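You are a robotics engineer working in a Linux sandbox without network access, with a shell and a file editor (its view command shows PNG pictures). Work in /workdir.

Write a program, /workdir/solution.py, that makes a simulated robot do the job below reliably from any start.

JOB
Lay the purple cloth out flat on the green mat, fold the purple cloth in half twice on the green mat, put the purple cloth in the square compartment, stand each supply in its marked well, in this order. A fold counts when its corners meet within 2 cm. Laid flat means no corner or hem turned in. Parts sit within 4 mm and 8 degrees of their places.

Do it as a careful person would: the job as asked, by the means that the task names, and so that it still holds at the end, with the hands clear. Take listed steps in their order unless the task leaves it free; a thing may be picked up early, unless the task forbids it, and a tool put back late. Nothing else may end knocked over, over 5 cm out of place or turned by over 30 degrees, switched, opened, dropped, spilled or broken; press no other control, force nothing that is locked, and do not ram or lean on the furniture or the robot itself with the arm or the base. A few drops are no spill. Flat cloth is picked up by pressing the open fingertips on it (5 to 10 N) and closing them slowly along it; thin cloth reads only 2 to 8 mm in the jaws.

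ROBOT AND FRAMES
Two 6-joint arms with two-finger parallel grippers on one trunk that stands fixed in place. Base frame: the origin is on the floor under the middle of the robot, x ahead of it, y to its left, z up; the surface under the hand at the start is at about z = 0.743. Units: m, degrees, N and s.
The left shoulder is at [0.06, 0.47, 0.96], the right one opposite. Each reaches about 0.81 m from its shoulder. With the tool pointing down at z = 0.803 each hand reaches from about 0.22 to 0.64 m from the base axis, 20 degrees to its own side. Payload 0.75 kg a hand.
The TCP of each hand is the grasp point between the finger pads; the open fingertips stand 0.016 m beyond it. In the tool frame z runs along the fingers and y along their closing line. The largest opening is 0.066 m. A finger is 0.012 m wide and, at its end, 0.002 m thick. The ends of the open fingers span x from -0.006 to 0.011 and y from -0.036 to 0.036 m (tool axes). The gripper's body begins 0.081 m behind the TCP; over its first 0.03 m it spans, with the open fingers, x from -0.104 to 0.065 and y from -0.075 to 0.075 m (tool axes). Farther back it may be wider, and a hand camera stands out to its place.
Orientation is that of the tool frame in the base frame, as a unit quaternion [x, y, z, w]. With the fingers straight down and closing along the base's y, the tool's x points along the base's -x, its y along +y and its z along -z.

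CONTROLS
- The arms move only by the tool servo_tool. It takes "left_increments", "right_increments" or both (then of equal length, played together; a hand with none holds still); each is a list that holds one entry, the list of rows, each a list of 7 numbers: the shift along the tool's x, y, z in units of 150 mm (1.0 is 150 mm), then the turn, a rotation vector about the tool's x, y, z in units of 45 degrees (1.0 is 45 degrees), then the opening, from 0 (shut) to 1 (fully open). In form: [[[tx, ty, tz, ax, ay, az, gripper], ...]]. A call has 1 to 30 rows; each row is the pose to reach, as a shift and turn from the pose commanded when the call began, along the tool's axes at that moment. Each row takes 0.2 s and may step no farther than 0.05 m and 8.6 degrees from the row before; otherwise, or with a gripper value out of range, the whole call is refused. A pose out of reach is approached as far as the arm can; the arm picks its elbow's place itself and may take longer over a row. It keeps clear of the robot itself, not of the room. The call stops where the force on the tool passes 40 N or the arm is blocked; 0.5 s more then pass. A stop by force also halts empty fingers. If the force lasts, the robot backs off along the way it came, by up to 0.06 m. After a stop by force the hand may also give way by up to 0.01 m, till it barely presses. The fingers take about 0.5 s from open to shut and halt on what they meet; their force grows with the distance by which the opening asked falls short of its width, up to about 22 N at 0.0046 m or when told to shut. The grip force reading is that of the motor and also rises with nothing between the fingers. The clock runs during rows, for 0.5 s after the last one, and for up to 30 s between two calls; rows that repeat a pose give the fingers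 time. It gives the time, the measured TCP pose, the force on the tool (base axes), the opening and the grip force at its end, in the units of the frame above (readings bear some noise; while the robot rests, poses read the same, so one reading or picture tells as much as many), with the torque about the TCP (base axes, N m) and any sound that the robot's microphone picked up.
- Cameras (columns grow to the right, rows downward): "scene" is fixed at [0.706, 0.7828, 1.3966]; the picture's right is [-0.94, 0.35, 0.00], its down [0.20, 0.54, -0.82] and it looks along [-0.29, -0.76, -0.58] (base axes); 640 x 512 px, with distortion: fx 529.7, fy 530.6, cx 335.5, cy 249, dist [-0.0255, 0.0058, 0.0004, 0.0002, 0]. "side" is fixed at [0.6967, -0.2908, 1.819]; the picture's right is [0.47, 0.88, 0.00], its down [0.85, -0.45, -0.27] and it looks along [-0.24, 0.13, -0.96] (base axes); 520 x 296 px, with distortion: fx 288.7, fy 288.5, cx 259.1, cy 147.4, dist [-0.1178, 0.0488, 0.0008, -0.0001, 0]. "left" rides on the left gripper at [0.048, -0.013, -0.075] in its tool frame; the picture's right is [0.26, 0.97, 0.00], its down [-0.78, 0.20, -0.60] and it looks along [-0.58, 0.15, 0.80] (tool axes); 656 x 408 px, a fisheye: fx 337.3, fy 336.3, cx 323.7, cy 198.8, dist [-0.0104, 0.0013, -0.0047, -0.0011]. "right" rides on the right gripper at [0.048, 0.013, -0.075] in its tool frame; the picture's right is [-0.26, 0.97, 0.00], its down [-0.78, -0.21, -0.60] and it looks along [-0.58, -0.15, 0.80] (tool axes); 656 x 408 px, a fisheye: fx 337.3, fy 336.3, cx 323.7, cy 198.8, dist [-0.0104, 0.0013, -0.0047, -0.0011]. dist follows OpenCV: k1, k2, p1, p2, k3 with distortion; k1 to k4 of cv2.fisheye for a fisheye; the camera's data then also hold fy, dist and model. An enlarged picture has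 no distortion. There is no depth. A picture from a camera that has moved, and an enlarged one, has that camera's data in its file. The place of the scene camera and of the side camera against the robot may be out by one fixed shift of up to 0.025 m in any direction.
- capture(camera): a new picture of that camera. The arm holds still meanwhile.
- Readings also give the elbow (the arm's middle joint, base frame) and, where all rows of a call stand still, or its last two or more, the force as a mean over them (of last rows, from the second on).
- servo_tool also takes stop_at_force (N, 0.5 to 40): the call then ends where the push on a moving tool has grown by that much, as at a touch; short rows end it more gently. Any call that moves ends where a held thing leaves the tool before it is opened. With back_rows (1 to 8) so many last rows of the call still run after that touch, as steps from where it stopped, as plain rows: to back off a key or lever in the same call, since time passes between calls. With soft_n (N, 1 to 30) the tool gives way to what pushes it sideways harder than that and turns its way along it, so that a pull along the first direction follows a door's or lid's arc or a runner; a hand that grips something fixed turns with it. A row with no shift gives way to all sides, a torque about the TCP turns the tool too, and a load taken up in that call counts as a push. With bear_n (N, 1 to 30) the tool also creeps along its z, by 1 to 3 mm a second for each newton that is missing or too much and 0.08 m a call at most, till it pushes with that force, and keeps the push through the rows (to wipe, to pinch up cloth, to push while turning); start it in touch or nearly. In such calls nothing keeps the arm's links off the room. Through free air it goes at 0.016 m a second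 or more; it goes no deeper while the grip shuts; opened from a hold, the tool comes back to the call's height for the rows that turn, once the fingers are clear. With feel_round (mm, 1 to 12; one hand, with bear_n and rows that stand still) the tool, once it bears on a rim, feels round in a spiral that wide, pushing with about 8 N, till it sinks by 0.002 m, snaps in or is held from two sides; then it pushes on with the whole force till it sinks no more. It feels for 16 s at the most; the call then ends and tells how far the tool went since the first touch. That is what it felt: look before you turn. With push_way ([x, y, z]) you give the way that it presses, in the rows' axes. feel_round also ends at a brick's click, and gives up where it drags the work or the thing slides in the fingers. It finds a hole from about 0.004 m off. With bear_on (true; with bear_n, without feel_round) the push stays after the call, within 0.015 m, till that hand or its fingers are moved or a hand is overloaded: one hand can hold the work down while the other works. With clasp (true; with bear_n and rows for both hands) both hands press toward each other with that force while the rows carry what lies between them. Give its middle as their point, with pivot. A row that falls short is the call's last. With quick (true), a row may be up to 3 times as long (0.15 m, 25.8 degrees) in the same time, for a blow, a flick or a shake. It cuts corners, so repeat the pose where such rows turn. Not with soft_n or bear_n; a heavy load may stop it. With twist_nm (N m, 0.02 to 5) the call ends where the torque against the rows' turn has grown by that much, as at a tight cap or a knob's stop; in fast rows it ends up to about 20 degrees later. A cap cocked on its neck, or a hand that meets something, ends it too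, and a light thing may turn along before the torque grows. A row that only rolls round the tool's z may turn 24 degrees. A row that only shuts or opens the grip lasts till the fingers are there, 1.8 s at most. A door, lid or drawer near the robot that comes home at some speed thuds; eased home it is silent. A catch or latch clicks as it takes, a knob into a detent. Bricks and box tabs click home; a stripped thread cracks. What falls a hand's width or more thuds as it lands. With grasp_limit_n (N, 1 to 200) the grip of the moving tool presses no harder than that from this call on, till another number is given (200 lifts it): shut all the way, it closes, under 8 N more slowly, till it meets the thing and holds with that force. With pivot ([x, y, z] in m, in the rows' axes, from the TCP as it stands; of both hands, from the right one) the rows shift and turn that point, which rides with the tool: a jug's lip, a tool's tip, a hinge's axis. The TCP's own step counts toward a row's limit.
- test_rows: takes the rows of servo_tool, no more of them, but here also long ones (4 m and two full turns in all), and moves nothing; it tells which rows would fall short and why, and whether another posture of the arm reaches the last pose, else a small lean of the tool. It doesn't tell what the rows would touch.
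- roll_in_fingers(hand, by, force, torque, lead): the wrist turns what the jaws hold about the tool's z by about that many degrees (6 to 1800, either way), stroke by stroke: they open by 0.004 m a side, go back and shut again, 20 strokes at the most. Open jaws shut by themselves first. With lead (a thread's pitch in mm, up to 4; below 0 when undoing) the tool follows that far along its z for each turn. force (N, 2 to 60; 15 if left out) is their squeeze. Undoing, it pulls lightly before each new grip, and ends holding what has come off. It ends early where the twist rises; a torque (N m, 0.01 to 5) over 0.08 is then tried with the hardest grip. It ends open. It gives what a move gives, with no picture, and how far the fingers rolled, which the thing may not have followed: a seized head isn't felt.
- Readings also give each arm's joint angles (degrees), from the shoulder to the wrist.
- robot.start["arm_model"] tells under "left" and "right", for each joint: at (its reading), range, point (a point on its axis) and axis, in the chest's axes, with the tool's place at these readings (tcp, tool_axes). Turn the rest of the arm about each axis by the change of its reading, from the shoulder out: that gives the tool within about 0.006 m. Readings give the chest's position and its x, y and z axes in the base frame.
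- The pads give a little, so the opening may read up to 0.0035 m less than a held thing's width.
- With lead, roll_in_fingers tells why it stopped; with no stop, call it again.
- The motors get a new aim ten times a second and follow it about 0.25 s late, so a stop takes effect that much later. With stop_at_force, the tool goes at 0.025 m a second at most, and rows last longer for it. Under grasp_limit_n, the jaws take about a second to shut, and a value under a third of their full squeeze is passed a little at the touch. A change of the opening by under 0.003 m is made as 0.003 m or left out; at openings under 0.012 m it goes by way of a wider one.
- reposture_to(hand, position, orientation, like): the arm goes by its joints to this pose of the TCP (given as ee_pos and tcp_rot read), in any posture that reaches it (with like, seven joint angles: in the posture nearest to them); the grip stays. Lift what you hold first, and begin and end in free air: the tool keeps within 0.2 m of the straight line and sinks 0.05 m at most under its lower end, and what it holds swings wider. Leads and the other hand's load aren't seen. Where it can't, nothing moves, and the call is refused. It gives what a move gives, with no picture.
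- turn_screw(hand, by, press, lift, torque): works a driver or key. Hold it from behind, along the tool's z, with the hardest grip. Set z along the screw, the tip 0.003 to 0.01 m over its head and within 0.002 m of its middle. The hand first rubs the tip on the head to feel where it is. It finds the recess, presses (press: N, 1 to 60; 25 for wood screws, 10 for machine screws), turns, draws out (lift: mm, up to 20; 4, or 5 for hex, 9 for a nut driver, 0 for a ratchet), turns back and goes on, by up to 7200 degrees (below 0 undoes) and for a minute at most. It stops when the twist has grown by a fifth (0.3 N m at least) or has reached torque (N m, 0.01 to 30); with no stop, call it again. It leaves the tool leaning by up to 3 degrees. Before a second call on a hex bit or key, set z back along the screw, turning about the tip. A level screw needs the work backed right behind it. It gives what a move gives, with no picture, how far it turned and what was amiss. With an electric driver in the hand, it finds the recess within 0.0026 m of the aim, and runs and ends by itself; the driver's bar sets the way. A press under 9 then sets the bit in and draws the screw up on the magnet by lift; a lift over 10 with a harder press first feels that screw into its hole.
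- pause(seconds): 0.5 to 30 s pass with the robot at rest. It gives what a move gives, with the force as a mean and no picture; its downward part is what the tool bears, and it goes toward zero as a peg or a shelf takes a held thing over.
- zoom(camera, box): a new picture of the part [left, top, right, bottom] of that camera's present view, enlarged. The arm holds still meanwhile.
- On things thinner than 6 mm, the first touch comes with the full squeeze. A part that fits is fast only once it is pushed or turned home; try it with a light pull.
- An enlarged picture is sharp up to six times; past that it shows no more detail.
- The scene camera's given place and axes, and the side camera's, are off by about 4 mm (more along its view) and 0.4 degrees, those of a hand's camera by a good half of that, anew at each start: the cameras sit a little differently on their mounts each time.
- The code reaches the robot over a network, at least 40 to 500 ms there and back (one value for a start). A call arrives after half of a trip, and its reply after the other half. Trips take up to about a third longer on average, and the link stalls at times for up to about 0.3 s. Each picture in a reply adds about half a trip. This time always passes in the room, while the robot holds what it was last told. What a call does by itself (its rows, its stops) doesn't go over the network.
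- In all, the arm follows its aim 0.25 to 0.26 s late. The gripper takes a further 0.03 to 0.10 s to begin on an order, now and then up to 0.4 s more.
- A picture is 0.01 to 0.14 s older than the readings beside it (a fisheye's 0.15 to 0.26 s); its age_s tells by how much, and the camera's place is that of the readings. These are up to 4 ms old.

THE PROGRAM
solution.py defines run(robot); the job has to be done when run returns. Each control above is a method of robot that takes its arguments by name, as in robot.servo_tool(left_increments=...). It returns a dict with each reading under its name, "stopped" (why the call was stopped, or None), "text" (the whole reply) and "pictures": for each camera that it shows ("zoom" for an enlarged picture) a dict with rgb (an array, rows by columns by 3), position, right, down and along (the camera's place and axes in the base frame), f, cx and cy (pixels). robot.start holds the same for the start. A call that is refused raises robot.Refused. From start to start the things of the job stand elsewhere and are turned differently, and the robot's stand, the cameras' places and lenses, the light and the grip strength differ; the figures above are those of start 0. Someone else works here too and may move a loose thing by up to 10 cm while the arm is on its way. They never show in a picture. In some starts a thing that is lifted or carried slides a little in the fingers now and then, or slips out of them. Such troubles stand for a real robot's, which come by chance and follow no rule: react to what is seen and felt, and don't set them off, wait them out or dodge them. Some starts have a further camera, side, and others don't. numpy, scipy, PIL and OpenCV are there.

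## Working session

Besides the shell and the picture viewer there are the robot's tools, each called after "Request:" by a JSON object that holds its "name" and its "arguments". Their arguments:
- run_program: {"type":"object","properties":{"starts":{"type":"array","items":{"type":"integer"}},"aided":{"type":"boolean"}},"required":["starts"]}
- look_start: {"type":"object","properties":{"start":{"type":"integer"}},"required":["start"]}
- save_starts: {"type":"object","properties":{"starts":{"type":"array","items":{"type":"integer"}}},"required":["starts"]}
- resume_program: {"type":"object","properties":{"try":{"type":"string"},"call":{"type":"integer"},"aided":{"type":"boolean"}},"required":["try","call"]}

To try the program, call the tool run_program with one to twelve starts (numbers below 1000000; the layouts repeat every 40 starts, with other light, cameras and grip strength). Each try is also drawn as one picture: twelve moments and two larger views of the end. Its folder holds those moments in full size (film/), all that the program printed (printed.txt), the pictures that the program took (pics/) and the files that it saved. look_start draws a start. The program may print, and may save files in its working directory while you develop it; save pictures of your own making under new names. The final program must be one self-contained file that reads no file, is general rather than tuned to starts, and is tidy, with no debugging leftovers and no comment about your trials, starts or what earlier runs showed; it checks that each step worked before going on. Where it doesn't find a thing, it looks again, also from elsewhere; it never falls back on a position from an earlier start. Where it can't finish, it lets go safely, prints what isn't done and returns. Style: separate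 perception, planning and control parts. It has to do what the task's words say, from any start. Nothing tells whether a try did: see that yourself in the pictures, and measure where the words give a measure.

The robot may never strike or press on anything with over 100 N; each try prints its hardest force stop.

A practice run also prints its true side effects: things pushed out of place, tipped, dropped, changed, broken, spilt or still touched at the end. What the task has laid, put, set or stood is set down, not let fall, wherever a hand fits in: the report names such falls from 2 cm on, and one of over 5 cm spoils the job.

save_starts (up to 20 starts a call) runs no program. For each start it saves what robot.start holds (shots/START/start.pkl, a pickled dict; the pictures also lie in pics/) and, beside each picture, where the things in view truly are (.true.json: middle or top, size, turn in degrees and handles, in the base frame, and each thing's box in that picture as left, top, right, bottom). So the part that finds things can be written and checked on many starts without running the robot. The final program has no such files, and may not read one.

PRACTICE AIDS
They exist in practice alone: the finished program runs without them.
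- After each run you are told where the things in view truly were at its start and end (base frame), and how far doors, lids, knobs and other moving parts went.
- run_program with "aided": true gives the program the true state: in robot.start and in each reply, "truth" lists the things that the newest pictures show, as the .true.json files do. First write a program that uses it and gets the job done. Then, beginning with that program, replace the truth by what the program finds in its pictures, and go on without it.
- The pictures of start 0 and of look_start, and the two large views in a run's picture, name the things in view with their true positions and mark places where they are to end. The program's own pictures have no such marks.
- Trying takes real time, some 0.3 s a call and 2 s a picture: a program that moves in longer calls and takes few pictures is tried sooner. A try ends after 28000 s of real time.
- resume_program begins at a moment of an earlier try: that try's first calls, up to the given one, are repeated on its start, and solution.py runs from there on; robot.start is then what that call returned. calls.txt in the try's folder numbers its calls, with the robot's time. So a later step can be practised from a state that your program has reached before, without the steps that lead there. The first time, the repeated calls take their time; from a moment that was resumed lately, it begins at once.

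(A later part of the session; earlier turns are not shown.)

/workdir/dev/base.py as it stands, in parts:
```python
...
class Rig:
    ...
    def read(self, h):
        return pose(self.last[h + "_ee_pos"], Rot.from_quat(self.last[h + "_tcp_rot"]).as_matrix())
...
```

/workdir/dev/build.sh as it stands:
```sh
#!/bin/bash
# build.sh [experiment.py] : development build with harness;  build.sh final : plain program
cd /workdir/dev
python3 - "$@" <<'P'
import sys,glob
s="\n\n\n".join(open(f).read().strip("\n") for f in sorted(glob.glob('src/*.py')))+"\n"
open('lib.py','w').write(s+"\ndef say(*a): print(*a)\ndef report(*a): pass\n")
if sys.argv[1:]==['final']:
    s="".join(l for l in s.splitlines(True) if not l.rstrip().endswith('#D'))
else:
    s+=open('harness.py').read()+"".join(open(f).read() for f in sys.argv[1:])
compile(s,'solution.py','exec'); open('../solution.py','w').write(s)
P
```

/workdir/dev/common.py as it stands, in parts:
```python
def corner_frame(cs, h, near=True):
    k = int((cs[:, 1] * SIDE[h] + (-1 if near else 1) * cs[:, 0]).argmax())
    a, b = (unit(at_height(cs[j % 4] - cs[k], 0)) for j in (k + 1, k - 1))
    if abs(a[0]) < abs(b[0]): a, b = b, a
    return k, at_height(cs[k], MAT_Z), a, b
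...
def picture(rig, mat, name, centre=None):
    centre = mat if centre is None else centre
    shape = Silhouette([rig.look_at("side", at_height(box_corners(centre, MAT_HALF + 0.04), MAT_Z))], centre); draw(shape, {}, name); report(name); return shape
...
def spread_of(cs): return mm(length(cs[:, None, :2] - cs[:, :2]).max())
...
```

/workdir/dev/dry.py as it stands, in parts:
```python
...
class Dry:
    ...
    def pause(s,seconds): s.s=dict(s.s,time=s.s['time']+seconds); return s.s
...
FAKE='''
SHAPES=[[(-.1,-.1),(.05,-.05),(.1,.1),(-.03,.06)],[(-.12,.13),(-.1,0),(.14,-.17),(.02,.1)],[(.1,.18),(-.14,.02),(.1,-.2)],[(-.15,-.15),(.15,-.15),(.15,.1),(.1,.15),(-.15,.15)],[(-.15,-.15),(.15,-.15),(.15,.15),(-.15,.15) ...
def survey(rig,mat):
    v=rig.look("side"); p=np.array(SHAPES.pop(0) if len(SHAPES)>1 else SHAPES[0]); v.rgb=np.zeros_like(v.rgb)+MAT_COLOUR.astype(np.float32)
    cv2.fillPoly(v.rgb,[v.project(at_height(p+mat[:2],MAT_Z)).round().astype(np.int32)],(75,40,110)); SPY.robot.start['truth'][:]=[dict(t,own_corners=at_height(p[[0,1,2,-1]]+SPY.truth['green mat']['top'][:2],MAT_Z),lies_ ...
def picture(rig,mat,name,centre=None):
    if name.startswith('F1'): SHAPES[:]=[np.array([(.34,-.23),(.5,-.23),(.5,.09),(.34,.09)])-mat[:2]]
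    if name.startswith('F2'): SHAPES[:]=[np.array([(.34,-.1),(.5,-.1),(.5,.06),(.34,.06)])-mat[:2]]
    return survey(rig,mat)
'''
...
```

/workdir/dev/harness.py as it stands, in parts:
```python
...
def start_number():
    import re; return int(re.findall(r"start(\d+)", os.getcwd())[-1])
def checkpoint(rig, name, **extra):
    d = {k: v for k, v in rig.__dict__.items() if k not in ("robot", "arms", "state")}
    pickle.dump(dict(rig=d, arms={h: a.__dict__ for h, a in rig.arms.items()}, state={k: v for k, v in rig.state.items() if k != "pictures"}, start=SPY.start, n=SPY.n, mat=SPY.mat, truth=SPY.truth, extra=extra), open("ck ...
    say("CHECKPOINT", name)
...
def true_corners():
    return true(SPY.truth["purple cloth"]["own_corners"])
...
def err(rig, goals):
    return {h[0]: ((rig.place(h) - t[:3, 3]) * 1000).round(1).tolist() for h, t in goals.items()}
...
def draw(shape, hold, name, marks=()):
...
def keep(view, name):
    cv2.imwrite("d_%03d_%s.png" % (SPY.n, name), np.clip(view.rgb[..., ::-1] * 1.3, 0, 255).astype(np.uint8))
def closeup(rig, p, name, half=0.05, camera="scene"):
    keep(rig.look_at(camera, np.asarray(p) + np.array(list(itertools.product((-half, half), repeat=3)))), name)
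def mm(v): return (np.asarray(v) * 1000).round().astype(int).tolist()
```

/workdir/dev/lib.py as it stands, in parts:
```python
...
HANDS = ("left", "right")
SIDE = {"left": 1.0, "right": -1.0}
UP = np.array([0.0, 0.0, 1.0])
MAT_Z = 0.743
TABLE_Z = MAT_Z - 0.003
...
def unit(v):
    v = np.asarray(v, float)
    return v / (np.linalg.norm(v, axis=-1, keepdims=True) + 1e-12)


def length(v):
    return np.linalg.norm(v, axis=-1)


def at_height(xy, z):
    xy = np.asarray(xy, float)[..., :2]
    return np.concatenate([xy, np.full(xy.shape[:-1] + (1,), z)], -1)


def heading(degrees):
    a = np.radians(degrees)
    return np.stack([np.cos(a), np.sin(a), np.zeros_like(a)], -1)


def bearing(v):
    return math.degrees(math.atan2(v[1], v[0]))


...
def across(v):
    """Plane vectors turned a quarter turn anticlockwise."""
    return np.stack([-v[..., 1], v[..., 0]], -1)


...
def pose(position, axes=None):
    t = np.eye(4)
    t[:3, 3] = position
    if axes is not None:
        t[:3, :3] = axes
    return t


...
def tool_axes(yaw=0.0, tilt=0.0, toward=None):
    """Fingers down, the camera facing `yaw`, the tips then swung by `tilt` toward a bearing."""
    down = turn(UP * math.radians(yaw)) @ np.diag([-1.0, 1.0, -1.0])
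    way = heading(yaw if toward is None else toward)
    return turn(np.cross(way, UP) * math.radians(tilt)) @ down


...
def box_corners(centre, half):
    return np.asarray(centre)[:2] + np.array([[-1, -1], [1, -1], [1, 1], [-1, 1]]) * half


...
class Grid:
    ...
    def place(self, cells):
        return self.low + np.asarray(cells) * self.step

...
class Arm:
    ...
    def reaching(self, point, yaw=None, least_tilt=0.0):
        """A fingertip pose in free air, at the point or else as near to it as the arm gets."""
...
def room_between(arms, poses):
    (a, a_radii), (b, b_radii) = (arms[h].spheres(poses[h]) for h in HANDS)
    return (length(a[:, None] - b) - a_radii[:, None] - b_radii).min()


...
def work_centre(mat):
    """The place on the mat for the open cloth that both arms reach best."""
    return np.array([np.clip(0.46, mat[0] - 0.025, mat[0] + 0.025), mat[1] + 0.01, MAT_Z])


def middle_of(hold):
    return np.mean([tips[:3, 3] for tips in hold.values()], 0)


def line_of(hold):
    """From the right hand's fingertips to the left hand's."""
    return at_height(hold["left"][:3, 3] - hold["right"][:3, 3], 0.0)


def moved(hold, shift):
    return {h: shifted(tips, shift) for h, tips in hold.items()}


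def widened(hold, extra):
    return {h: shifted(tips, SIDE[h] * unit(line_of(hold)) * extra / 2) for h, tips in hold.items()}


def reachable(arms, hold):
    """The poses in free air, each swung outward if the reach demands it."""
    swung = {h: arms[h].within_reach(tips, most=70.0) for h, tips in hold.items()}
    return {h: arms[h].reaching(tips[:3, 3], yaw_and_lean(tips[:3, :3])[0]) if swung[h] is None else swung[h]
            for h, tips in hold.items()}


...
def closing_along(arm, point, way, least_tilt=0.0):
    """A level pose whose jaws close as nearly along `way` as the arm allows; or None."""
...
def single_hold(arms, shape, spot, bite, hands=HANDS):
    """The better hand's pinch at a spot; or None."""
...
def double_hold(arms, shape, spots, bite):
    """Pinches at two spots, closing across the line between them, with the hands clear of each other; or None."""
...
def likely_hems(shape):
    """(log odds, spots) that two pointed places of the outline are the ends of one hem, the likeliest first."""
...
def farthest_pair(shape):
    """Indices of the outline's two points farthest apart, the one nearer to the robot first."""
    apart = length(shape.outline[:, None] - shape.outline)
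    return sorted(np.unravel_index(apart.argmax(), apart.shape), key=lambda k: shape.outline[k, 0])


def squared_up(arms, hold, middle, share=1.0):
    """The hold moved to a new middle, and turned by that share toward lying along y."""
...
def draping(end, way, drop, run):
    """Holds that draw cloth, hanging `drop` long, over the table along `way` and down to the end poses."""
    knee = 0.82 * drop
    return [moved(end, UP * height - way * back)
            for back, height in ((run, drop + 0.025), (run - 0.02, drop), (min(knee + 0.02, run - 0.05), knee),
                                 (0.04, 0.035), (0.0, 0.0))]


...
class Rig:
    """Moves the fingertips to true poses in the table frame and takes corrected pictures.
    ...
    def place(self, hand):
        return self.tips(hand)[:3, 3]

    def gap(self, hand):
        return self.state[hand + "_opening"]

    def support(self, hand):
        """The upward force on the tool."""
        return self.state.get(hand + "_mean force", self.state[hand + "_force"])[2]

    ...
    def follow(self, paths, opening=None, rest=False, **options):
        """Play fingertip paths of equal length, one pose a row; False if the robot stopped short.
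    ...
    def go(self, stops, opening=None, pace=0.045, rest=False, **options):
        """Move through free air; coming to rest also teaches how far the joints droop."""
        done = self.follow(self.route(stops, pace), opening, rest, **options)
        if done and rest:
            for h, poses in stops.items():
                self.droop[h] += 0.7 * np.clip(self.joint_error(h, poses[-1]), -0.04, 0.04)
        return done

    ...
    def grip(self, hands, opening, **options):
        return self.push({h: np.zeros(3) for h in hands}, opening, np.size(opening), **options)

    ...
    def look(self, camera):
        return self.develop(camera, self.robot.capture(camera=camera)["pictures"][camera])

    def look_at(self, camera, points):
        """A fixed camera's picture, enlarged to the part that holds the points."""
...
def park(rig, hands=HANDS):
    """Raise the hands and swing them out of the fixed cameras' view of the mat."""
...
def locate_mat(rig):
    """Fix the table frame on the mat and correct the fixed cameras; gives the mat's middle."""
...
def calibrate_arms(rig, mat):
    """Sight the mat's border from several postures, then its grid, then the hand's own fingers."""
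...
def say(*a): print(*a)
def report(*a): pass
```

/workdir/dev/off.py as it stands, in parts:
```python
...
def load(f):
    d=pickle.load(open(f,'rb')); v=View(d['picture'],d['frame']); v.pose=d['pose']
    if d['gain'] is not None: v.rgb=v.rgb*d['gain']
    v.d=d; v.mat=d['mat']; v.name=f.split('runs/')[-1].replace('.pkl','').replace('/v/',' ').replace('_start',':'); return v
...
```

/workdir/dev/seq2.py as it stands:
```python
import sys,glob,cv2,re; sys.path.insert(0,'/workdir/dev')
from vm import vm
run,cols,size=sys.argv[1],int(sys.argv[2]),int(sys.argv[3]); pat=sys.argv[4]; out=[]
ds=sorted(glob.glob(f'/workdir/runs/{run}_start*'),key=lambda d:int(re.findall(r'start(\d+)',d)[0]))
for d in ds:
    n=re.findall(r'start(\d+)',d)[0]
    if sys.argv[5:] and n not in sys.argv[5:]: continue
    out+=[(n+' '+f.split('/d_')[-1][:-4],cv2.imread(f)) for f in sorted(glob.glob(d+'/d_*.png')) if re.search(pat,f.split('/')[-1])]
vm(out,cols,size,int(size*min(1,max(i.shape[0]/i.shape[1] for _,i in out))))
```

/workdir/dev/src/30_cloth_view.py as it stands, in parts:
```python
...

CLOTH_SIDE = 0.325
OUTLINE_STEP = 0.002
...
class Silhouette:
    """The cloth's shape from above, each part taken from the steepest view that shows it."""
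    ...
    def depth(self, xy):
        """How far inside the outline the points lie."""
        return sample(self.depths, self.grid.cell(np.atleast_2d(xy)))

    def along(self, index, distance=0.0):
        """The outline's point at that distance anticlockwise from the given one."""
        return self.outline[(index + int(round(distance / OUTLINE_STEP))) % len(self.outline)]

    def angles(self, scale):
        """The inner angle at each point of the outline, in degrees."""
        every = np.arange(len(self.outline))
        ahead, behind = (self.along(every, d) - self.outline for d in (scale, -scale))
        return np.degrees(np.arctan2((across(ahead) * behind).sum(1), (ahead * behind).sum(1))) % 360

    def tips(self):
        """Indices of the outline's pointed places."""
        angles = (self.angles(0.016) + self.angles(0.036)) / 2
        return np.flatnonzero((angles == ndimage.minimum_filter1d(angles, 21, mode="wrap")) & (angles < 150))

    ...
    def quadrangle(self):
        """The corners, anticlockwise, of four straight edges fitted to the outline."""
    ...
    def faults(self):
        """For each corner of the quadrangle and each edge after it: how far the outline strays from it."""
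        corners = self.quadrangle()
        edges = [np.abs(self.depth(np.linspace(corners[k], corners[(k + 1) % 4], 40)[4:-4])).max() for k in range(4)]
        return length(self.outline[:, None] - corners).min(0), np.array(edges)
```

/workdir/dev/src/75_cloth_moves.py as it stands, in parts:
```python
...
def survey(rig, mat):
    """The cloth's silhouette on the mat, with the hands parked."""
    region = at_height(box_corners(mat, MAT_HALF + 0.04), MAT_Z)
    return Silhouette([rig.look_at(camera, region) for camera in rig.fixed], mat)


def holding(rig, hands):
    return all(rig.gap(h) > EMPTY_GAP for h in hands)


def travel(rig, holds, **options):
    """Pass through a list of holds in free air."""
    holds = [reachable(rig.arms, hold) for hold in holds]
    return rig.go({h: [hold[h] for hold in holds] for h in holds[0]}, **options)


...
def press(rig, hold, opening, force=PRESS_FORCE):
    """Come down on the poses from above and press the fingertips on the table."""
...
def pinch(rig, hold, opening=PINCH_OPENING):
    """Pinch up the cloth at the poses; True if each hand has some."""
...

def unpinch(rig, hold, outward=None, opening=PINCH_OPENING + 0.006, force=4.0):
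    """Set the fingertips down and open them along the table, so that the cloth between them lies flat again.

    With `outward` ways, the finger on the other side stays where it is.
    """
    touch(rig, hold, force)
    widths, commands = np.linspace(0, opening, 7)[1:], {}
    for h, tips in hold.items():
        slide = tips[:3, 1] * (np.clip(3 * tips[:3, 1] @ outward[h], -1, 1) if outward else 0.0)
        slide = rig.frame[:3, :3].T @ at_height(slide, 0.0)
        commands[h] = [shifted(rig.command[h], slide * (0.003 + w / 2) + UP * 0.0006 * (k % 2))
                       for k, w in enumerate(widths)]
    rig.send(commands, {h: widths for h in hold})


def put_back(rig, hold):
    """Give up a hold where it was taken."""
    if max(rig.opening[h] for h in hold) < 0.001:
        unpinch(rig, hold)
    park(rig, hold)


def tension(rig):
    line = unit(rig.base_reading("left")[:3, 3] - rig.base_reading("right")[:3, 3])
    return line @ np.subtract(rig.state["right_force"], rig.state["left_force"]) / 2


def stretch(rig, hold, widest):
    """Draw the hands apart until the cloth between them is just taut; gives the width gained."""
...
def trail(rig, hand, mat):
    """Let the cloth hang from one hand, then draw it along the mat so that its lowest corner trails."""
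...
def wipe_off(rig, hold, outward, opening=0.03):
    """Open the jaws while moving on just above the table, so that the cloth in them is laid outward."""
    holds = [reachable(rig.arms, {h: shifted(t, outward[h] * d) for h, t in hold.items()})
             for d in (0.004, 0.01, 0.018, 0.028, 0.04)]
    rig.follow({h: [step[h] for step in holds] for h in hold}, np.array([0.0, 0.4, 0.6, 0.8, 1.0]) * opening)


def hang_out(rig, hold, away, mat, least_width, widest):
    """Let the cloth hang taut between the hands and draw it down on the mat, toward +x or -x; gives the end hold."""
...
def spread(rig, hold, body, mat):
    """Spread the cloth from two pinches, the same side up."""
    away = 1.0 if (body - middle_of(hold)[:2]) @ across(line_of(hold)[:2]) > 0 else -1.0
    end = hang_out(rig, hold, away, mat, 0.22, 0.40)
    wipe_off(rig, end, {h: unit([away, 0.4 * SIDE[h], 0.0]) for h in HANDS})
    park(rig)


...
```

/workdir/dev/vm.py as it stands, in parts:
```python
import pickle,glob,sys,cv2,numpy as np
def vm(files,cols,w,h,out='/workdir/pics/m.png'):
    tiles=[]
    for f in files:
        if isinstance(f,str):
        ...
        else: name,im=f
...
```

View /workdir/pics/m.png

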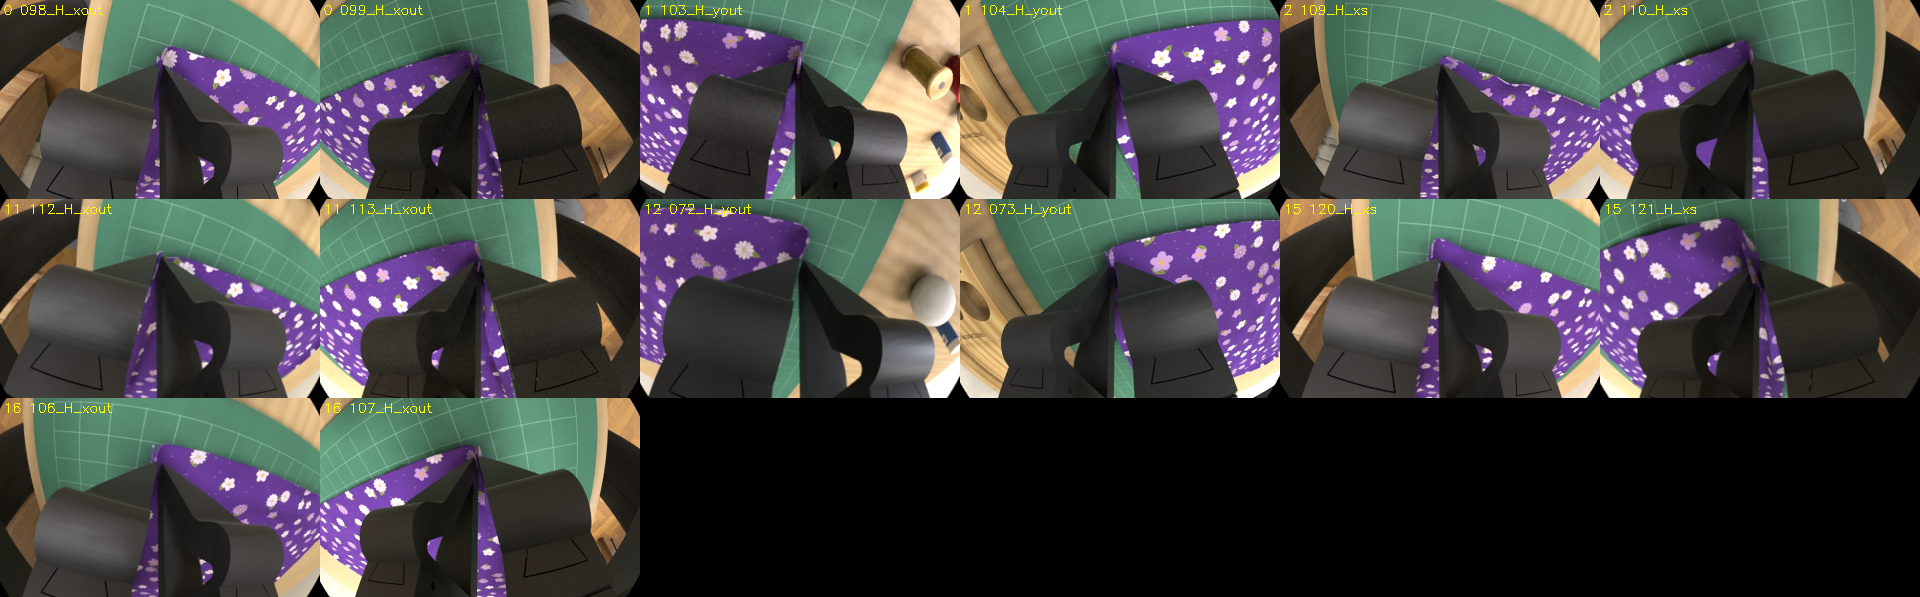

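```bash
cd /workdir/dev; cat > a11.py <<'E'
import pickle,glob,numpy as np,re
rows=[]
for d in sorted(glob.glob('/workdir/runs/010_start*')+glob.glob('/workdir/runs/008_start*')):
    E=pickle.load(open(d+'/log.pkl','rb')); near=np.full(4,999.); out=[]; last=None; hz=1
    for n,name,kw,r in E:
        t=[t for t in r.get('truth',[]) if t['name']=='purple cloth']
        if not t: continue
        c=np.array(t[0]['own_corners'])
        for h in('left','right'):
            if h+'_opening' in r and 0.0007<r[h+'_opening']<0.009: near=np.minimum(near,np.linalg.norm(c-np.array(r[h+'_ee_pos'])+[0,0,.012],axis=1)*1000)
        if name=='zoom' and kw['camera']=='side' and t[0]['lies_open']>0.8 and (last is None or abs(c-last).max()>0.05):
            last=c; out.append(' '.join('%3d:%-3d'%(a,round((z-.743)*1000)) for a,z in zip(near,c[:,2])))
    print(d[-11:],' | '.join(out[:3]))
E
python3 a11.py; python3 seq2.py 010 6 300 '_flat'
```

```text
008_start10   4:4    10:1    28:9   119:2   |   4:17   10:1    28:8   119:2   |   4:1     8:12   16:1    24:2  
008_start11  20:1   113:4    12:11   12:1   |  20:1     4:1    12:18   12:11  |   5:3     4:1    12:1     2:1  
008_start12 
008_start13  15:1    35:1    27:5    17:1  
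008_start14  34:3    20:1    15:1    60:10  |   7:1     5:6    12:1    14:1  
008_start15 
008_start16 
008_start17 
008_start18  36:1    24:1    11:4    21:1  
008_start19  21:6    10:1    20:1    94:8   |  17:1    10:11   15:7     2:22  |  11:7    10:1    10:8     2:1  
/008_start8  64:2    14:1    11:2    52:2   |  19:1     9:6    11:6    13:1  
/008_start9  17:6    15:1    20:6    99:1   |  11:5    12:8    20:3    29:1   |  11:1     8:12   14:1    10:4  
/010_start0  11:9    48:17   15:8    17:1   |  11:2    48:1    15:16    6:3   |  10:1    13:1    15:3     6:19 
/010_start1   6:15    7:1    16:1    63:-2  |   6:1     7:18   16:5     7:18 
010_start11   8:1    11:7    18:1    13:18  |   8:13   11:2    12:15   13:-2  |   8:17   11:4    12:14   13:4  
010_start12 168:1    35:1    12:10   11:1   | 168:1    35:9    12:10   10:17  |  13:3    11:5    12:13   10:19 
010_start15  18:2     5:20   12:3    28:28  |  18:5     5:1     5:5    28:15 
010_start16  59:1    44:1    18:1    13:1   |  59:1    44:1    18:19    8:13  |  18:11    8:14   18:1     8:1  
010_start17  16:-2   18:-2    8:12   65:2   |  16:10   18:11    6:3    12:11  |   8:13   16:9     6:7    12:14 
/010_start2   8:4     7:1    31:3    10:1   |   8:3     7:10   15:13   10:1   |   8:-2    7:1    15:1    10:6  
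/010_start3  11:1    56:1    22:2    12:14  |  11:9    20:9    22:1    12:15  |  11:2    11:2    11:21   12:1  
/010_start4  56:1    40:1    18:11   10:3   |   2:1    40:3    18:9    10:21 
/010_start5  16:-2   44:0    23:1    14:1   |  16:-1   44:1     8:6     7:1   |  10:11    7:12    8:9     7:14 
/010_start8 121:1    29:25   12:-17   6:10  | 121:1    29:1    12:8     6:8   |  19:15   10:15   12:5     6:7  
```

View /workdir/pics/m.png

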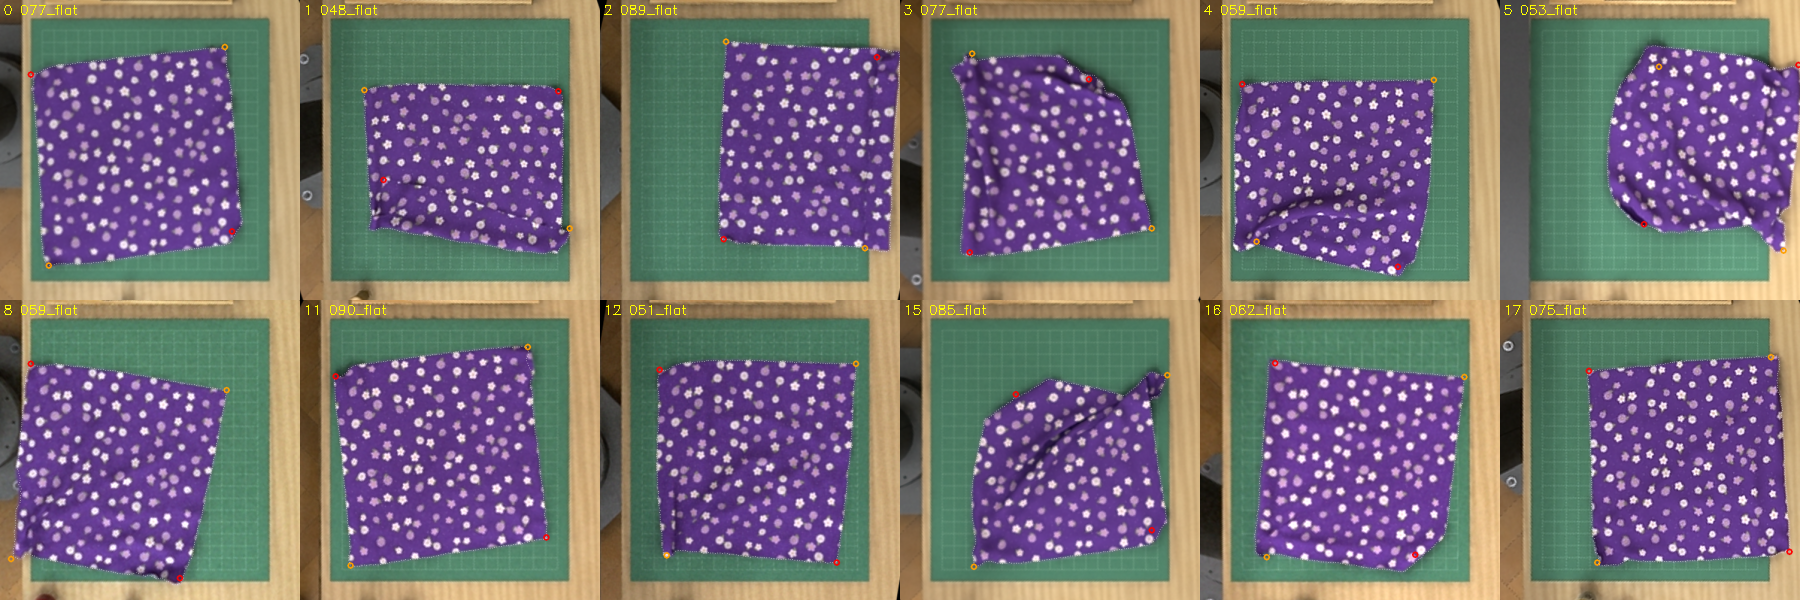

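```bash
cd /workdir/dev; python3 - <<'E'
import re
p='src/30_cloth_view.py'; s=open(p).read(); s=s.replace('CLOTH_SIDE = 0.325','CLOTH_SIDE = 0.33')
s=s.replace('''    def along(self, index''','''    def entry(self, xy, inward):
        """Where a line through the point enters the cloth."""
        line = xy + np.arange(-0.04, 0.16, 0.001)[:, None] * inward
        return line[(self.depth(line) > 0).argmax()]

    def along(self, index''')
open(p,'w').write(s)
p='src/75_cloth_moves.py'; s=open(p).read()
a=s.index('def unpinch('); b=s.index('def tension(')
s=s[:a]+'''def put_back(rig, hold):
    """Give up a hold where it was taken."""
    if max(rig.opening[h] for h in hold) < 0.001:
        travel(rig, [moved(hold, UP * 0.008)])
        rig.grip(hold, 0.03)
    park(rig, hold)


'''+s[b:]
open(p,'w').write(s)
E
cat > e7.py <<'E'
def leaning(point, yaw, lean):
    return pose(point, tool_axes(yaw, length(lean[:2]), bearing(lean)))
def near_edge(q):
    k = int(np.argmin([(q[k] + q[(k + 1) % 4])[0] for k in range(4)])); return k, (k + 1) % 4
def hem_hold(rig, shape, ends, insets, bite, opening, tilts=(0, 0)):
    """ends: left hand's corner, right hand's corner"""
    e = unit(ends[1] - ends[0]); w = across(e); w = w * np.sign(w @ (shape.centre - ends[0])); hold = {}
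    for h, c, inset, tilt in zip(HANDS, ends, insets, tilts):
        hold[h] = closing_along(rig.arms[h], at_height(shape.entry(c + SIDE[h] * inset * e, w) + w * (bite - opening / 2), MAT_Z), w, tilt)
    return hold if all(t is not None for t in hold.values()) else None
def let_go(rig, hold, way, opening=0.014, ahead=0.035, rise=0.008):
    steps = [reachable(rig.arms, moved(hold, way * ahead * a + UP * rise * b)) for a, b in ((0, 0), (0.05, 0), (0.25, 0.1), (0.6, 0.4), (1, 1))]
    rig.follow({h: [s[h] for s in steps] for h in hold}, opening)
def rel(name, ks=None):
    cs = true_corners(); say("   ", name, mm(cs[0] - SPY.mat), mm(cs[1:] - cs[0]))
def sides(q): return mm(length(q - np.roll(q, -1, 0)))
def final_spread(rig, hold, mat, tilt, width):
    drop = CLOTH_SIDE - 0.028; way = heading(180)
    last = work_centre(mat) + [-CLOTH_SIDE / 2 + 0.024, 0.0, 0.008]; last[0] = max(last[0], 0.335 if tilt else 0.29)
    run = min(drop + 0.11, 0.72 - last[0]); start, first = middle_of(hold) + UP * 0.08, last - way * run + UP * (drop + 0.04)
    extra = max(width - 0.012 - length(line_of(hold)), 0.0) * 0
    rise = [squared_up(rig.arms, hold, start + share * (first - start), share) for share in (0.5, 1.0)]
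    travel(rig, [moved(hold, UP * 0.08)] + rise)
    end = moved(widened(rise[-1], stretch(rig, rise[-1], width + 0.02)), last - first)
    legs = draping(end, way, drop, run)
    legs[-2:] = [{h: leaning(t[:3, 3], -90 * SIDE[h], -way * tilt) for h, t in leg.items()} for leg in legs[-2:]]
    travel(rig, legs); say("laid", err(rig, legs[-1]), round(tension(rig), 1), [rig.gap(h) for h in hold])
    let_go(rig, legs[-1], way, ahead=0.03, rise=0.006 if tilt else 0.0); park(rig)
def open_up2(rig, mat, inset):
    last_move, last_area, misses = "trail", 0.0, 0
    for count in range(10):
        shape = survey(rig, mat)
        report("%d after %s: area %.2f" % (count, last_move, shape.area / CLOTH_SIDE ** 2))
        if shape.area > 0.78 * CLOTH_SIDE ** 2:
            draw(shape, {}, "flat"); say("RES open", inset, count); return shape
        stuck = last_move == "hem" and shape.area < min(last_area * 1.1, 0.65 * CLOTH_SIDE ** 2)
        last_area, bite = shape.area, 0.008 + 0.002 * (misses % 4)
        pairs = [("hem", spots) for odds, spots in likely_hems(shape) if odds > -0.3 and not stuck]
        near, far = farthest_pair(shape)
        if last_move != "skew" and length(shape.outline[near] - shape.outline[far]) > 1.06 * CLOTH_SIDE:
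            pairs += [("skew", [shape.along(far, -np.sign(d) * inset), shape.along(near, d)]) for d in (0.07, -0.07)]
        pairs += [("hem", spots) for odds, spots in likely_hems(shape)[:1] if odds > -1.0 and last_move == "skew"]
        def inward(spots):
            ks = [int(length(shape.outline - s).argmin()) for s in spots]
            return [min((shape.along(k, d) for d in (inset, -inset)), key=lambda p: length(p - o)) for k, o in zip(ks, spots[::-1])]
        pairs = [(m, inward(s) if m == "hem" else s) for m, s in pairs]
        holds = itertools.chain(((move, double_hold(rig.arms, shape, spots, bite)) for move, spots in pairs),
                                (("trail", single_hold(rig.arms, shape, shape.along(k, inset), bite)) for k in (near, far)))
        move, hold = next(((m, h) for m, h in holds if h), (None, None))
        draw(shape, hold, move)
        if not pinch(rig, hold):
            put_back(rig, hold); misses += 1; last_move = "miss"; continue
        last_move, misses = move, 0
        if move == "trail": trail(rig, *hold, mat)
        else: spread(rig, hold, shape.centre, mat)
def fetch2(rig, mat, bite, inset):
    centre = mat + [0.08, 0.35, 0.0]
    shape = Silhouette([rig.look_at(camera, at_height(box_corners(centre, 0.22), MAT_Z)) for camera in rig.fixed], centre, z=MAT_Z)
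    k = max(shape.tips(), key=lambda k: length(shape.outline[k] - shape.centre) - shape.angles(0.02)[k] / 2000 - 0.3 * (shape.outline[k, 1] - shape.centre[1]))
    spot = shape.outline[k] + inset * unit(shape.along(k, 0.04) + shape.along(k, -0.04) - 2 * shape.outline[k])
    hold = moved(single_hold(rig.arms, shape, spot, bite, ["left"]), UP * (TABLE_Z - MAT_Z)); draw(shape, hold, "heap")
    if pinch(rig, hold):
        rig.go({"left": [rig.arms["left"].reaching(at_height(shape.centre + [0.02, -0.05], MAT_Z + 0.42))]}); trail(rig, "left", mat); return True
    put_back(rig, hold)
def chew(rig, hold):
    for _ in range(2):
        thick = [h for h in hold if rig.gap(h) > 0.0055]
        if thick:
            for h in thick: rig.grip([h], [rig.gap(h) + 0.003, 0.0, 0.0])
            say("RES chew", [rig.gap(h) for h in hold])
def pat(rig, hold, force=4.0):
    press(rig, hold, 0.0, force); travel(rig, [moved(hold, UP * 0.04)])
def flatten(rig, mat, shape, n, cycle):
    for attempt in range(4):
        v = n + cycle * 3 + attempt; inset = (24, 34, 46)[(n + cycle) % 3]; tilt = (35, 0)[(n // 3 + attempt + cycle) % 2]
        q = shape.quadrangle(); cf, ef = shape.faults(); a, b = near_edge(q); clean = max(cf[[a, b]]) < 0.022 and ef[a] < 0.012
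        hold = hem_hold(rig, shape, q[[a, b]], (inset, inset), 0.028, 0.04)
        if hold is None: hold = double_hold(rig.arms, shape, [shape.outline[length(shape.outline - c).argmin()] for c in q[[a, b]]], 0.009)
        draw(shape, hold, "plan")
        if not pinch(rig, hold, 0.04): say("RES pinchfail spread"); put_back(rig, hold); shape = picture(rig, mat, "miss"); continue
        if clean: final_spread(rig, hold, mat, tilt, CLOTH_SIDE - 2 * inset)
        else:
            end = hang_out(rig, hold, 1.0, mat, 0.2, 0.32); wipe_off(rig, end, {h: unit([1, 0.2 * SIDE[h], 0.0]) for h in HANDS}); park(rig)
        shape = picture(rig, mat, "S_%d_%d" % (inset, tilt) if clean else "R_%d" % inset); q = shape.quadrangle(); a, b = near_edge(q); cf, ef = (np.roll(f, -a) for f in shape.faults())
        cs = true_corners(); order = [int(length(cs[:, :2] - c).argmin()) for c in np.roll(q, -a, 0)]
        say("RES", "spread" if clean else "flip", inset, tilt, "cf", mm(cf), "ef", mm(ef), "z", mm(cs[order, 2] - MAT_Z), "sides", sides(np.roll(q, -a, 0)), SPY.truth["purple cloth"]["lies_open"])
        if shape.area < 0.7 * CLOTH_SIDE ** 2: return None
        if cf.max() < 0.011 and ef.max() < 0.011 and min(sides(q)) > 316: return shape
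    return shape if cf.max() < 0.02 else None
def fold1(rig, mat, shape, n, cycle):
    q = shape.quadrangle(); hold = {}; opening = 0.04
    for h in HANDS:
        k, c, ex, ey = corner_frame(q, h); hold[h] = closing_along(rig.arms[h], (c + corner_frame(q, h, False)[1]) / 2 + 0.015 * ey, ex)
    if not pinch(rig, hold, opening): say("RES pinchfail F1"); put_back(rig, hold); return None
    hold = widened(hold, 0.002); w = length(line_of(hold)); d, way = heading(65), heading(-25); drop = CLOTH_SIDE / 2 - opening / 2
    centre = np.array([np.clip(0.44, mat[0] - 0.05, mat[0] + 0.05), mat[1] + 0.03, MAT_Z]); last = centre + way * (CLOTH_SIDE / 4 - opening / 2) + UP * 0.008
    end = {h: leaning(last + SIDE[h] * d * w / 2, -25 - 90 * SIDE[h], -way * 20 * (h == "right")) for h in HANDS}
    legs = draping(end, way, drop, 0.19)
    travel(rig, [moved(hold, UP * 0.05), moved(hold, UP * (drop + 0.025)), legs[0]], pace=0.025); rig.pause(1.0); rel("F1 hang")
    travel(rig, legs[1:], pace=0.022); rel("F1 laid"); say("laid", err(rig, end))
    let_go(rig, end, way, ahead=0.03, rise=0.012); rel("F1 free"); park(rig)
    shape = picture(rig, mat, "F1"); cs = true_corners(); cs = cs[(cs @ d).argsort()]; B = np.array([way, d, UP]); q = shape.quadrangle()
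    say("RES fold1", mm(B @ (cs[0] - cs[1])), mm(B @ (cs[2] - cs[3])), "z", mm(cs[:, 2] - MAT_Z), "sides", sides(q), "cf", mm(shape.faults()[0]))
    return shape
def strip_corners(shape):
    """near end left, near end right, far end right, far end left"""
    q = shape.quadrangle(); k = int(((q - shape.centre) @ heading(-160)[:2]).argmax()); return np.roll(q, -k, 0)
def fold2_carry(rig, mat, shape, inset, tilt, bite):
    q = strip_corners(shape); d = at_height(unit(q[3] + q[2] - q[0] - q[1]), 0); e = np.cross(d, UP); opening = bite + 0.012; name = "%d_%d_%d" % (inset * 1000, tilt, bite * 1000)
    hold = hem_hold(rig, shape, q[:2], (inset, 0.016), bite, opening, (34, 0))
    if hold is None or room_between(rig.arms, hold) < 0.01: say("RES no room", hold and room_between(rig.arms, hold)); return None
    cs = true_corners(); held = (cs @ d).argsort()[:2]; lying = (cs @ d).argsort()[2:]; before = cs[lying].mean(0); B = np.array([e, d, UP])
    def state(tag):
        cs = true_corners(); m = at_height(cs[lying].mean(0), MAT_Z); say("RES   ", tag, "lying", mm((cs[lying] - m) @ B.T), "held", mm((cs[held] - m) @ B.T), "moved", mm(B @ (m - before))[:2], "spread", spread_of(cs))
    draw(shape, hold, "F2plan"); say("RES carry", name)
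    if not pinch(rig, hold, opening): say("RES pinchfail F2", [rig.gap(h) for h in HANDS]); put_back(rig, hold); return None
    chew(rig, hold); say("RES    pinched", [rig.gap(h) for h in HANDS], mm((true_corners()[held] - rig.place("left")) @ B.T))
    yaw = bearing(e)
    def posed(points, t): return {"left": leaning(points["left"], yaw, e * 32 - d * t), "right": leaning(points["right"], yaw, d * 0.0)}
    p0 = {h: t[:3, 3] for h, t in hold.items()}
    top = {h: p + d * 0.03 + UP * 0.115 for h, p in p0.items()}
    travel(rig, [moved(hold, UP * 0.05), posed(top, 0), posed({h: p + d * 0.05 - UP * 0.015 for h, p in top.items()}, 0)], pace=0.025); state("lifted")
    before = true_corners()[lying].mean(0); w = length(line_of(hold))
    def goal():
        p = at_height(true_corners()[lying].mean(0), MAT_Z) + e * inset - d * (bite - 0.003); return {"left": p, "right": p + e * w}
    g = goal(); travel(rig, [posed({h: p - d * 0.045 + UP * 0.06 for h, p in g.items()}, tilt), posed({h: p - d * 0.012 + UP * 0.028 for h, p in g.items()}, tilt)], pace=0.02, rest=True); state("near")
    keep(rig.look("left"), "C_near_" + name)
    end = reachable(rig.arms, posed({h: p + UP * 0.011 for h, p in goal().items()}, tilt)); say("room", room_between(rig.arms, end))
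    travel(rig, [end], pace=0.01, rest=True); state("laid")
    let_go(rig, end, d, opening=0.016, ahead=0.035, rise=0.008); state("free"); keep(rig.look("left"), "C_free_" + name)
    park(rig); closeup(rig, true_corners().mean(0), "C_close_" + name, 0.06)
    m = at_height(true_corners()[lying].mean(0), MAT_Z)
    for p in (m + e * inset - d * 0.008, m + e * 0.008 - d * 0.008): pat(rig, {"left": closing_along(rig.arms["left"], p, d)})
    state("patted"); park(rig, ["left"]); return picture(rig, mat, "F2_c" + name)
def fold2_hang(rig, mat, shape, opening):
    q = strip_corners(shape); d = at_height(unit(q[3] + q[2] - q[0] - q[1]), 0); a, b = at_height((q[0] + q[3]) / 2, MAT_Z), at_height((q[1] + q[2]) / 2, MAT_Z); e = unit(b - a)
    hold = {"left": closing_along(rig.arms["left"], a + 0.018 * e, d, 30), "right": closing_along(rig.arms["right"], b - 0.018 * e, d)}
    if any(t is None for t in hold.values()) or room_between(rig.arms, hold) < 0.01: say("RES no room"); return None
    cs = true_corners(); order = (cs @ d).argsort(); B = np.array([e, d, UP])
    def state(tag):
        cs = true_corners(); say("RES   ", tag, mm((cs[order] - at_height(cs.mean(0), MAT_Z)) @ B.T), "spread", spread_of(cs))
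    draw(shape, hold, "F2plan"); say("RES hang", opening)
    if not pinch(rig, hold, opening): say("RES pinchfail F2", [rig.gap(h) for h in HANDS]); put_back(rig, hold); return None
    chew(rig, hold); say("RES    pinched", [rig.gap(h) for h in HANDS]); drop = CLOTH_SIDE / 2 - opening / 2
    end = moved(hold, UP * 0.011 - d * 0.09); end = {"left": leaning(end["left"][:3, 3], bearing(e), e * 34), "right": leaning(end["right"][:3, 3], bearing(e), d * 25)}
    legs = draping(end, -d, drop, 0.19)
    travel(rig, [moved(hold, UP * 0.05), moved(hold, UP * (drop + 0.025)), legs[0]], pace=0.022); rig.pause(1.5); state("hang")
    travel(rig, legs[1:], pace=0.02); state("laid")
    let_go(rig, end, -d, opening=0.016, ahead=0.03, rise=0.018); state("free"); park(rig); closeup(rig, true_corners().mean(0), "H_close", 0.06)
    return picture(rig, mat, "F2_h")
def experiment(robot):
    rig = Rig(robot); park(rig); mat = SPY.mat = locate_mat(rig); calibrate_arms(rig, mat); park(rig); n = start_number()
    fetch2(rig, mat, 0.008, 0.035) or fetch2(rig, mat, 0.011, 0.035)
    for cycle in range(4):
        if time.time() - _T0 > 1500: break
        shape = open_up2(rig, mat, 0.032); shape = shape and flatten(rig, mat, shape, n, cycle); shape = shape and fold1(rig, mat, shape, n, cycle)
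        if shape is None: continue
        checkpoint(rig, "fold1_%d" % cycle); v = (n + 5 * cycle) % 12
        for again in range(2):
            if v % 4 == 3: done = fold2_hang(rig, mat, shape, 0.048)
            else: done = fold2_carry(rig, mat, shape, (0.016, 0.03, 0.04)[v % 4], (30, 0, 30)[v // 4], (0.028, 0.028, 0.022)[v // 4] + 0.004 * again)
            if done: break
            shape = picture(rig, mat, "miss")
        shape = done or shape
        if time.time() - _T0 > 1500: break
        q = strip_corners(shape); hold = single_hold(rig.arms, shape, q[3] + 0.05 * unit(q[0] - q[3]), 0.006, ["left"]); draw(shape, hold, "undo")
        hold = moved(hold, UP * 0.003); travel(rig, [moved(hold, UP * 0.08), moved(hold, UP * 0.01)], opening=0.044, rest=True); travel(rig, [hold], rest=True); rig.grip(["left"], [0.0] * 5); say("RES undo", rig.gap("left"), rig.support("left"))
        if holding(rig, hold) or pinch(rig, hold): trail(rig, "left", mat)
        else: put_back(rig, hold)
E
sed -i 's/inset = (24, 34, 46)\[(n + cycle) % 3\]/inset = (0.024, 0.034, 0.046)[(n + cycle) % 3]/; s/"S_%d_%d" % (inset, tilt) if clean else "R_%d" % inset/"S_%d_%d" % (inset * 1000, tilt) if clean else "R_%d" % (inset * 1000)/' e7.py
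python3 - <<'E'
s=open('/workdir/dev/dry.py').read()
a=s.index("    if name.startswith('F1')"); b=s.index("    return survey(rig,mat)")
s=s[:a]+"""    c=np.array([np.clip(0.44-mat[0],-.05,.05),.03]); d,e=heading(65)[:2]*.165,heading(-25)[:2]*.082
    if name.startswith('F1'): SHAPES[:]=[np.array([c-d-e,c-d-e,c-d+e,c+d+e,c+d-e,c+d-e])]
    if name.startswith('F2'): SHAPES[:]=[np.array([c-d*.6-e,c-d*.6+e,c+d*.4+e,c+d*.4-e]),[(-.163,-.163),(.163,-.163),(.163,.163),(-.163,.163)]]
"""+s[b:]
s=s.replace('p[[0,1,2,-1]]','p[[0,1,-2,-1]]').replace('[(-.15,-.15),(.15,-.15),(.15,.15),(-.15,.15)]]','[(-.163,-.163),(.163,-.163),(.163,.163),(-.163,.163)]]')
open('/workdir/dev/dry.py','w').write(s)
E
./build.sh common.py e7.py; for n in 0 3 5; do python3 dry.py $n 400 | grep -E "OVER|Error|File|room|RES (carry|hang|no)|pinched \[\(" | cut -c1-120 | tail -22; echo; done
```

```text
[#24 40s r1] pinched [(0.002, 50, 0)]
[#35 64s r1] pinched [(0.002, -44, 0), (0.002, 1, 25)]
[#54 94s r2] pinched [(0.002, 4, 19), (0.002, 49, 3)]
[#76 127s r2] pinched [(0.002, -90, 0), (0.002, 90, 0)]
[#90 153s r3] pinched [(0.002, -90, 0), (0.002, 90, 0)]
[#97 168s r3] RES carry 16_30_28
[#102 178s r3] pinched [(0.002, -24, 34), (0.002, -24, 0)]
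[#105 184s r3] room 0.10722348060701001
[#137 238s r4] pinched [(0.002, -90, 0), (0.002, 90, 0)]
[#150 262s r4] pinched [(0.002, -90, 0), (0.002, 90, 0)]
[#157 277s r5] RES carry 30_0_28
[#162 288s r5] pinched [(0.002, -24, 34), (0.002, -24, 0)]
[#165 294s r5] room 0.06298306859657235
[#197 347s r6] pinched [(0.002, -90, 0), (0.002, 90, 0)]
[#210 373s r6] pinched [(0.002, -90, 0), (0.002, 90, 0)]
[#217 388s r6] RES carry 40_30_22
[#222 398s r6] pinched [(0.002, -24, 34), (0.002, -24, 0)]
[#225 404s r7] room 0.09252999825578848
[#257 458s r7] pinched [(0.002, -90, 0), (0.002, 90, 0)]
[#270 483s r8] pinched [(0.002, -90, 0), (0.002, 90, 0)]
[#277 498s r8] RES no room
[#279 499s r8] RES no room

[#268 437s r8] pinched [(0.002, -85, 22), (0.002, 65, 0)]
[#287 466s r8] pinched [(0.002, -88, 0), (0.002, 92, 0)]
[#306 496s r9] pinched [(0.002, -85, 22), (0.002, 65, 0)]
[#325 525s r10] pinched [(0.002, -88, 0), (0.002, 92, 0)]
[#344 555s r10] pinched [(0.002, -85, 22), (0.002, 65, 0)]
[#363 584s r11] pinched [(0.002, -88, 0), (0.002, 92, 0)]
[#382 614s r11] pinched [(0.002, -85, 22), (0.002, 65, 0)]
[#401 643s r12] pinched [(0.002, -88, 0), (0.002, 92, 0)]
[#420 673s r12] pinched [(0.002, -85, 22), (0.002, 65, 0)]
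[#439 702s r13] pinched [(0.002, -88, 0), (0.002, 92, 0)]
[#458 732s r14] pinched [(0.002, -85, 22), (0.002, 65, 0)]
[#477 761s r14] pinched [(0.002, -88, 0), (0.002, 92, 0)]
[#496 791s r15] pinched [(0.002, -85, 22), (0.002, 65, 0)]
[#515 820s r15] pinched [(0.002, -88, 0), (0.002, 92, 0)]
[#534 850s r16] pinched [(0.002, -85, 22), (0.002, 65, 0)]
[#553 879s r16] pinched [(0.002, -88, 0), (0.002, 92, 0)]
[#572 909s r17] pinched [(0.002, -85, 22), (0.002, 65, 0)]
[#591 938s r17] pinched [(0.002, -88, 0), (0.002, 92, 0)]
[#610 968s r18] pinched [(0.002, -85, 22), (0.002, 65, 0)]
[#629 997s r18] pinched [(0.002, -88, 0), (0.002, 92, 0)]
[#648 1027s r19] pinched [(0.002, -85, 22), (0.002, 65, 0)]
[#667 1056s r19] pinched [(0.002, -88, 0), (0.002, 92, 0)]

[#12 15s r1] pinched [(0.002, -109, 0)]
[#24 40s r1] pinched [(0.002, 51, 0)]
[#35 63s r1] pinched [(0.002, -45, 0), (0.002, -45, 0)]
[#55 94s r2] pinched [(0.002, 34, 0), (0.002, 34, 0)]
[#78 129s r2] pinched [(0.002, -124, 40), (0.002, 124, 40)]
[#92 155s r3] pinched [(0.002, -90, 0), (0.002, 90, 0)]
[#99 170s r3] RES carry 30_0_28
[#104 181s r3] pinched [(0.002, -70, 34), (0.002, -25, 0)]
[#107 187s r3] room 0.03785138823153315
[#139 241s r4] pinched [(0.002, -45, 40), (0.002, 135, 40)]
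[#152 268s r4] pinched [(0.002, -90, 0), (0.002, 90, 0)]
[#159 282s r5] RES carry 40_30_22
[#164 293s r5] pinched [(0.002, -49, 34), (0.002, -25, 0)]
[#167 299s r5] room 0.06282773075854528
[#199 354s r6] pinched [(0.002, -45, 40), (0.002, 135, 40)]
[#212 380s r6] pinched [(0.002, -90, 0), (0.002, 90, 0)]
[#219 394s r6] RES hang 0.048
[#224 404s r6] pinched [(0.002, -25, 30), (0.002, -25, 9)]
[#246 450s r7] pinched [(0.002, -45, 40), (0.002, 135, 40)]
[#259 477s r8] pinched [(0.002, -90, 0), (0.002, 90, 0)]
[#266 492s r8] RES no room None
[#268 492s r8] RES no room None
```

```bash
cd /workdir/dev; sed -i 's/np.clip(0.44, mat\[0\] - 0.05, mat\[0\] + 0.05)/max(0.46, mat[0] - 0.05)/; s/a + 0.018 \* e, d, 30)/a + 0.018 * e, d, 38)/' e7.py; sed -i 's/np.clip(0.44-mat\[0\],-.05,.05)/max(.46-mat[0],-.05)/' dry.py
./build.sh common.py e7.py; for n in 0 1 5; do python3 dry.py $n 400 | grep -E "OVER|Error|File|room|RES (carry|hang|no)|pinched \[\(.*-2" | cut -c1-120 | tail -12; echo; done
```

```text
[#97 168s r3] RES carry 16_30_28
[#102 178s r3] pinched [(0.002, -24, 34), (0.002, -24, 0)]
[#105 184s r3] room 0.10722348060701001
[#157 277s r4] RES carry 30_0_28
[#162 288s r4] pinched [(0.002, -24, 34), (0.002, -24, 0)]
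[#165 294s r4] room 0.06298306859657235
[#217 388s r6] RES carry 40_30_22
[#222 398s r6] pinched [(0.002, -24, 34), (0.002, -24, 0)]
[#225 404s r6] room 0.09252999825578848
[#277 498s r7] RES no room
[#279 499s r7] RES no room

[#98 171s r3] RES carry 30_30_28
[#103 182s r3] pinched [(0.002, -34, 39), (0.002, -26, 0)]
[#106 187s r3] room 0.07281943129878113
[#158 282s r4] RES carry 40_0_28
[#163 293s r4] pinched [(0.002, -34, 42), (0.002, -26, 0)]
[#166 298s r4] room 0.02567748073994995
[#218 393s r6] RES no room
[#220 394s r6] RES no room

[#99 170s r3] RES carry 30_0_28
[#104 181s r3] pinched [(0.002, -25, 40), (0.002, -25, 0)]
[#107 186s r3] room 0.04375784706924428
[#159 282s r5] RES carry 40_30_22
[#164 292s r5] pinched [(0.002, -33, 37), (0.002, -25, 0)]
[#167 298s r5] room 0.08072115419307627
[#219 393s r7] RES no room
[#221 394s r7] RES no room
```

```bash
cd /workdir/dev; sed -i 's/mat\[1\] + 0.03, MAT_Z\]); last = centre/mat[1] + (-0.04 if (n + 5 * cycle) % 4 == 3 else 0.03), MAT_Z]); last = centre/' e7.py; sed -i 's/max(.46-mat\[0\],-.05),.03\]/max(.46-mat[0],-.05),float(os.environ.get("YC",.03))]/' dry.py
./build.sh common.py e7.py; for n in 0 1 5; do YC=-0.04 python3 dry.py $n 400 | grep -E "OVER|Error|File|RES (hang)" -A3| cut -c1-120 | tail -5; echo; done
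```

```text
(no output)
```

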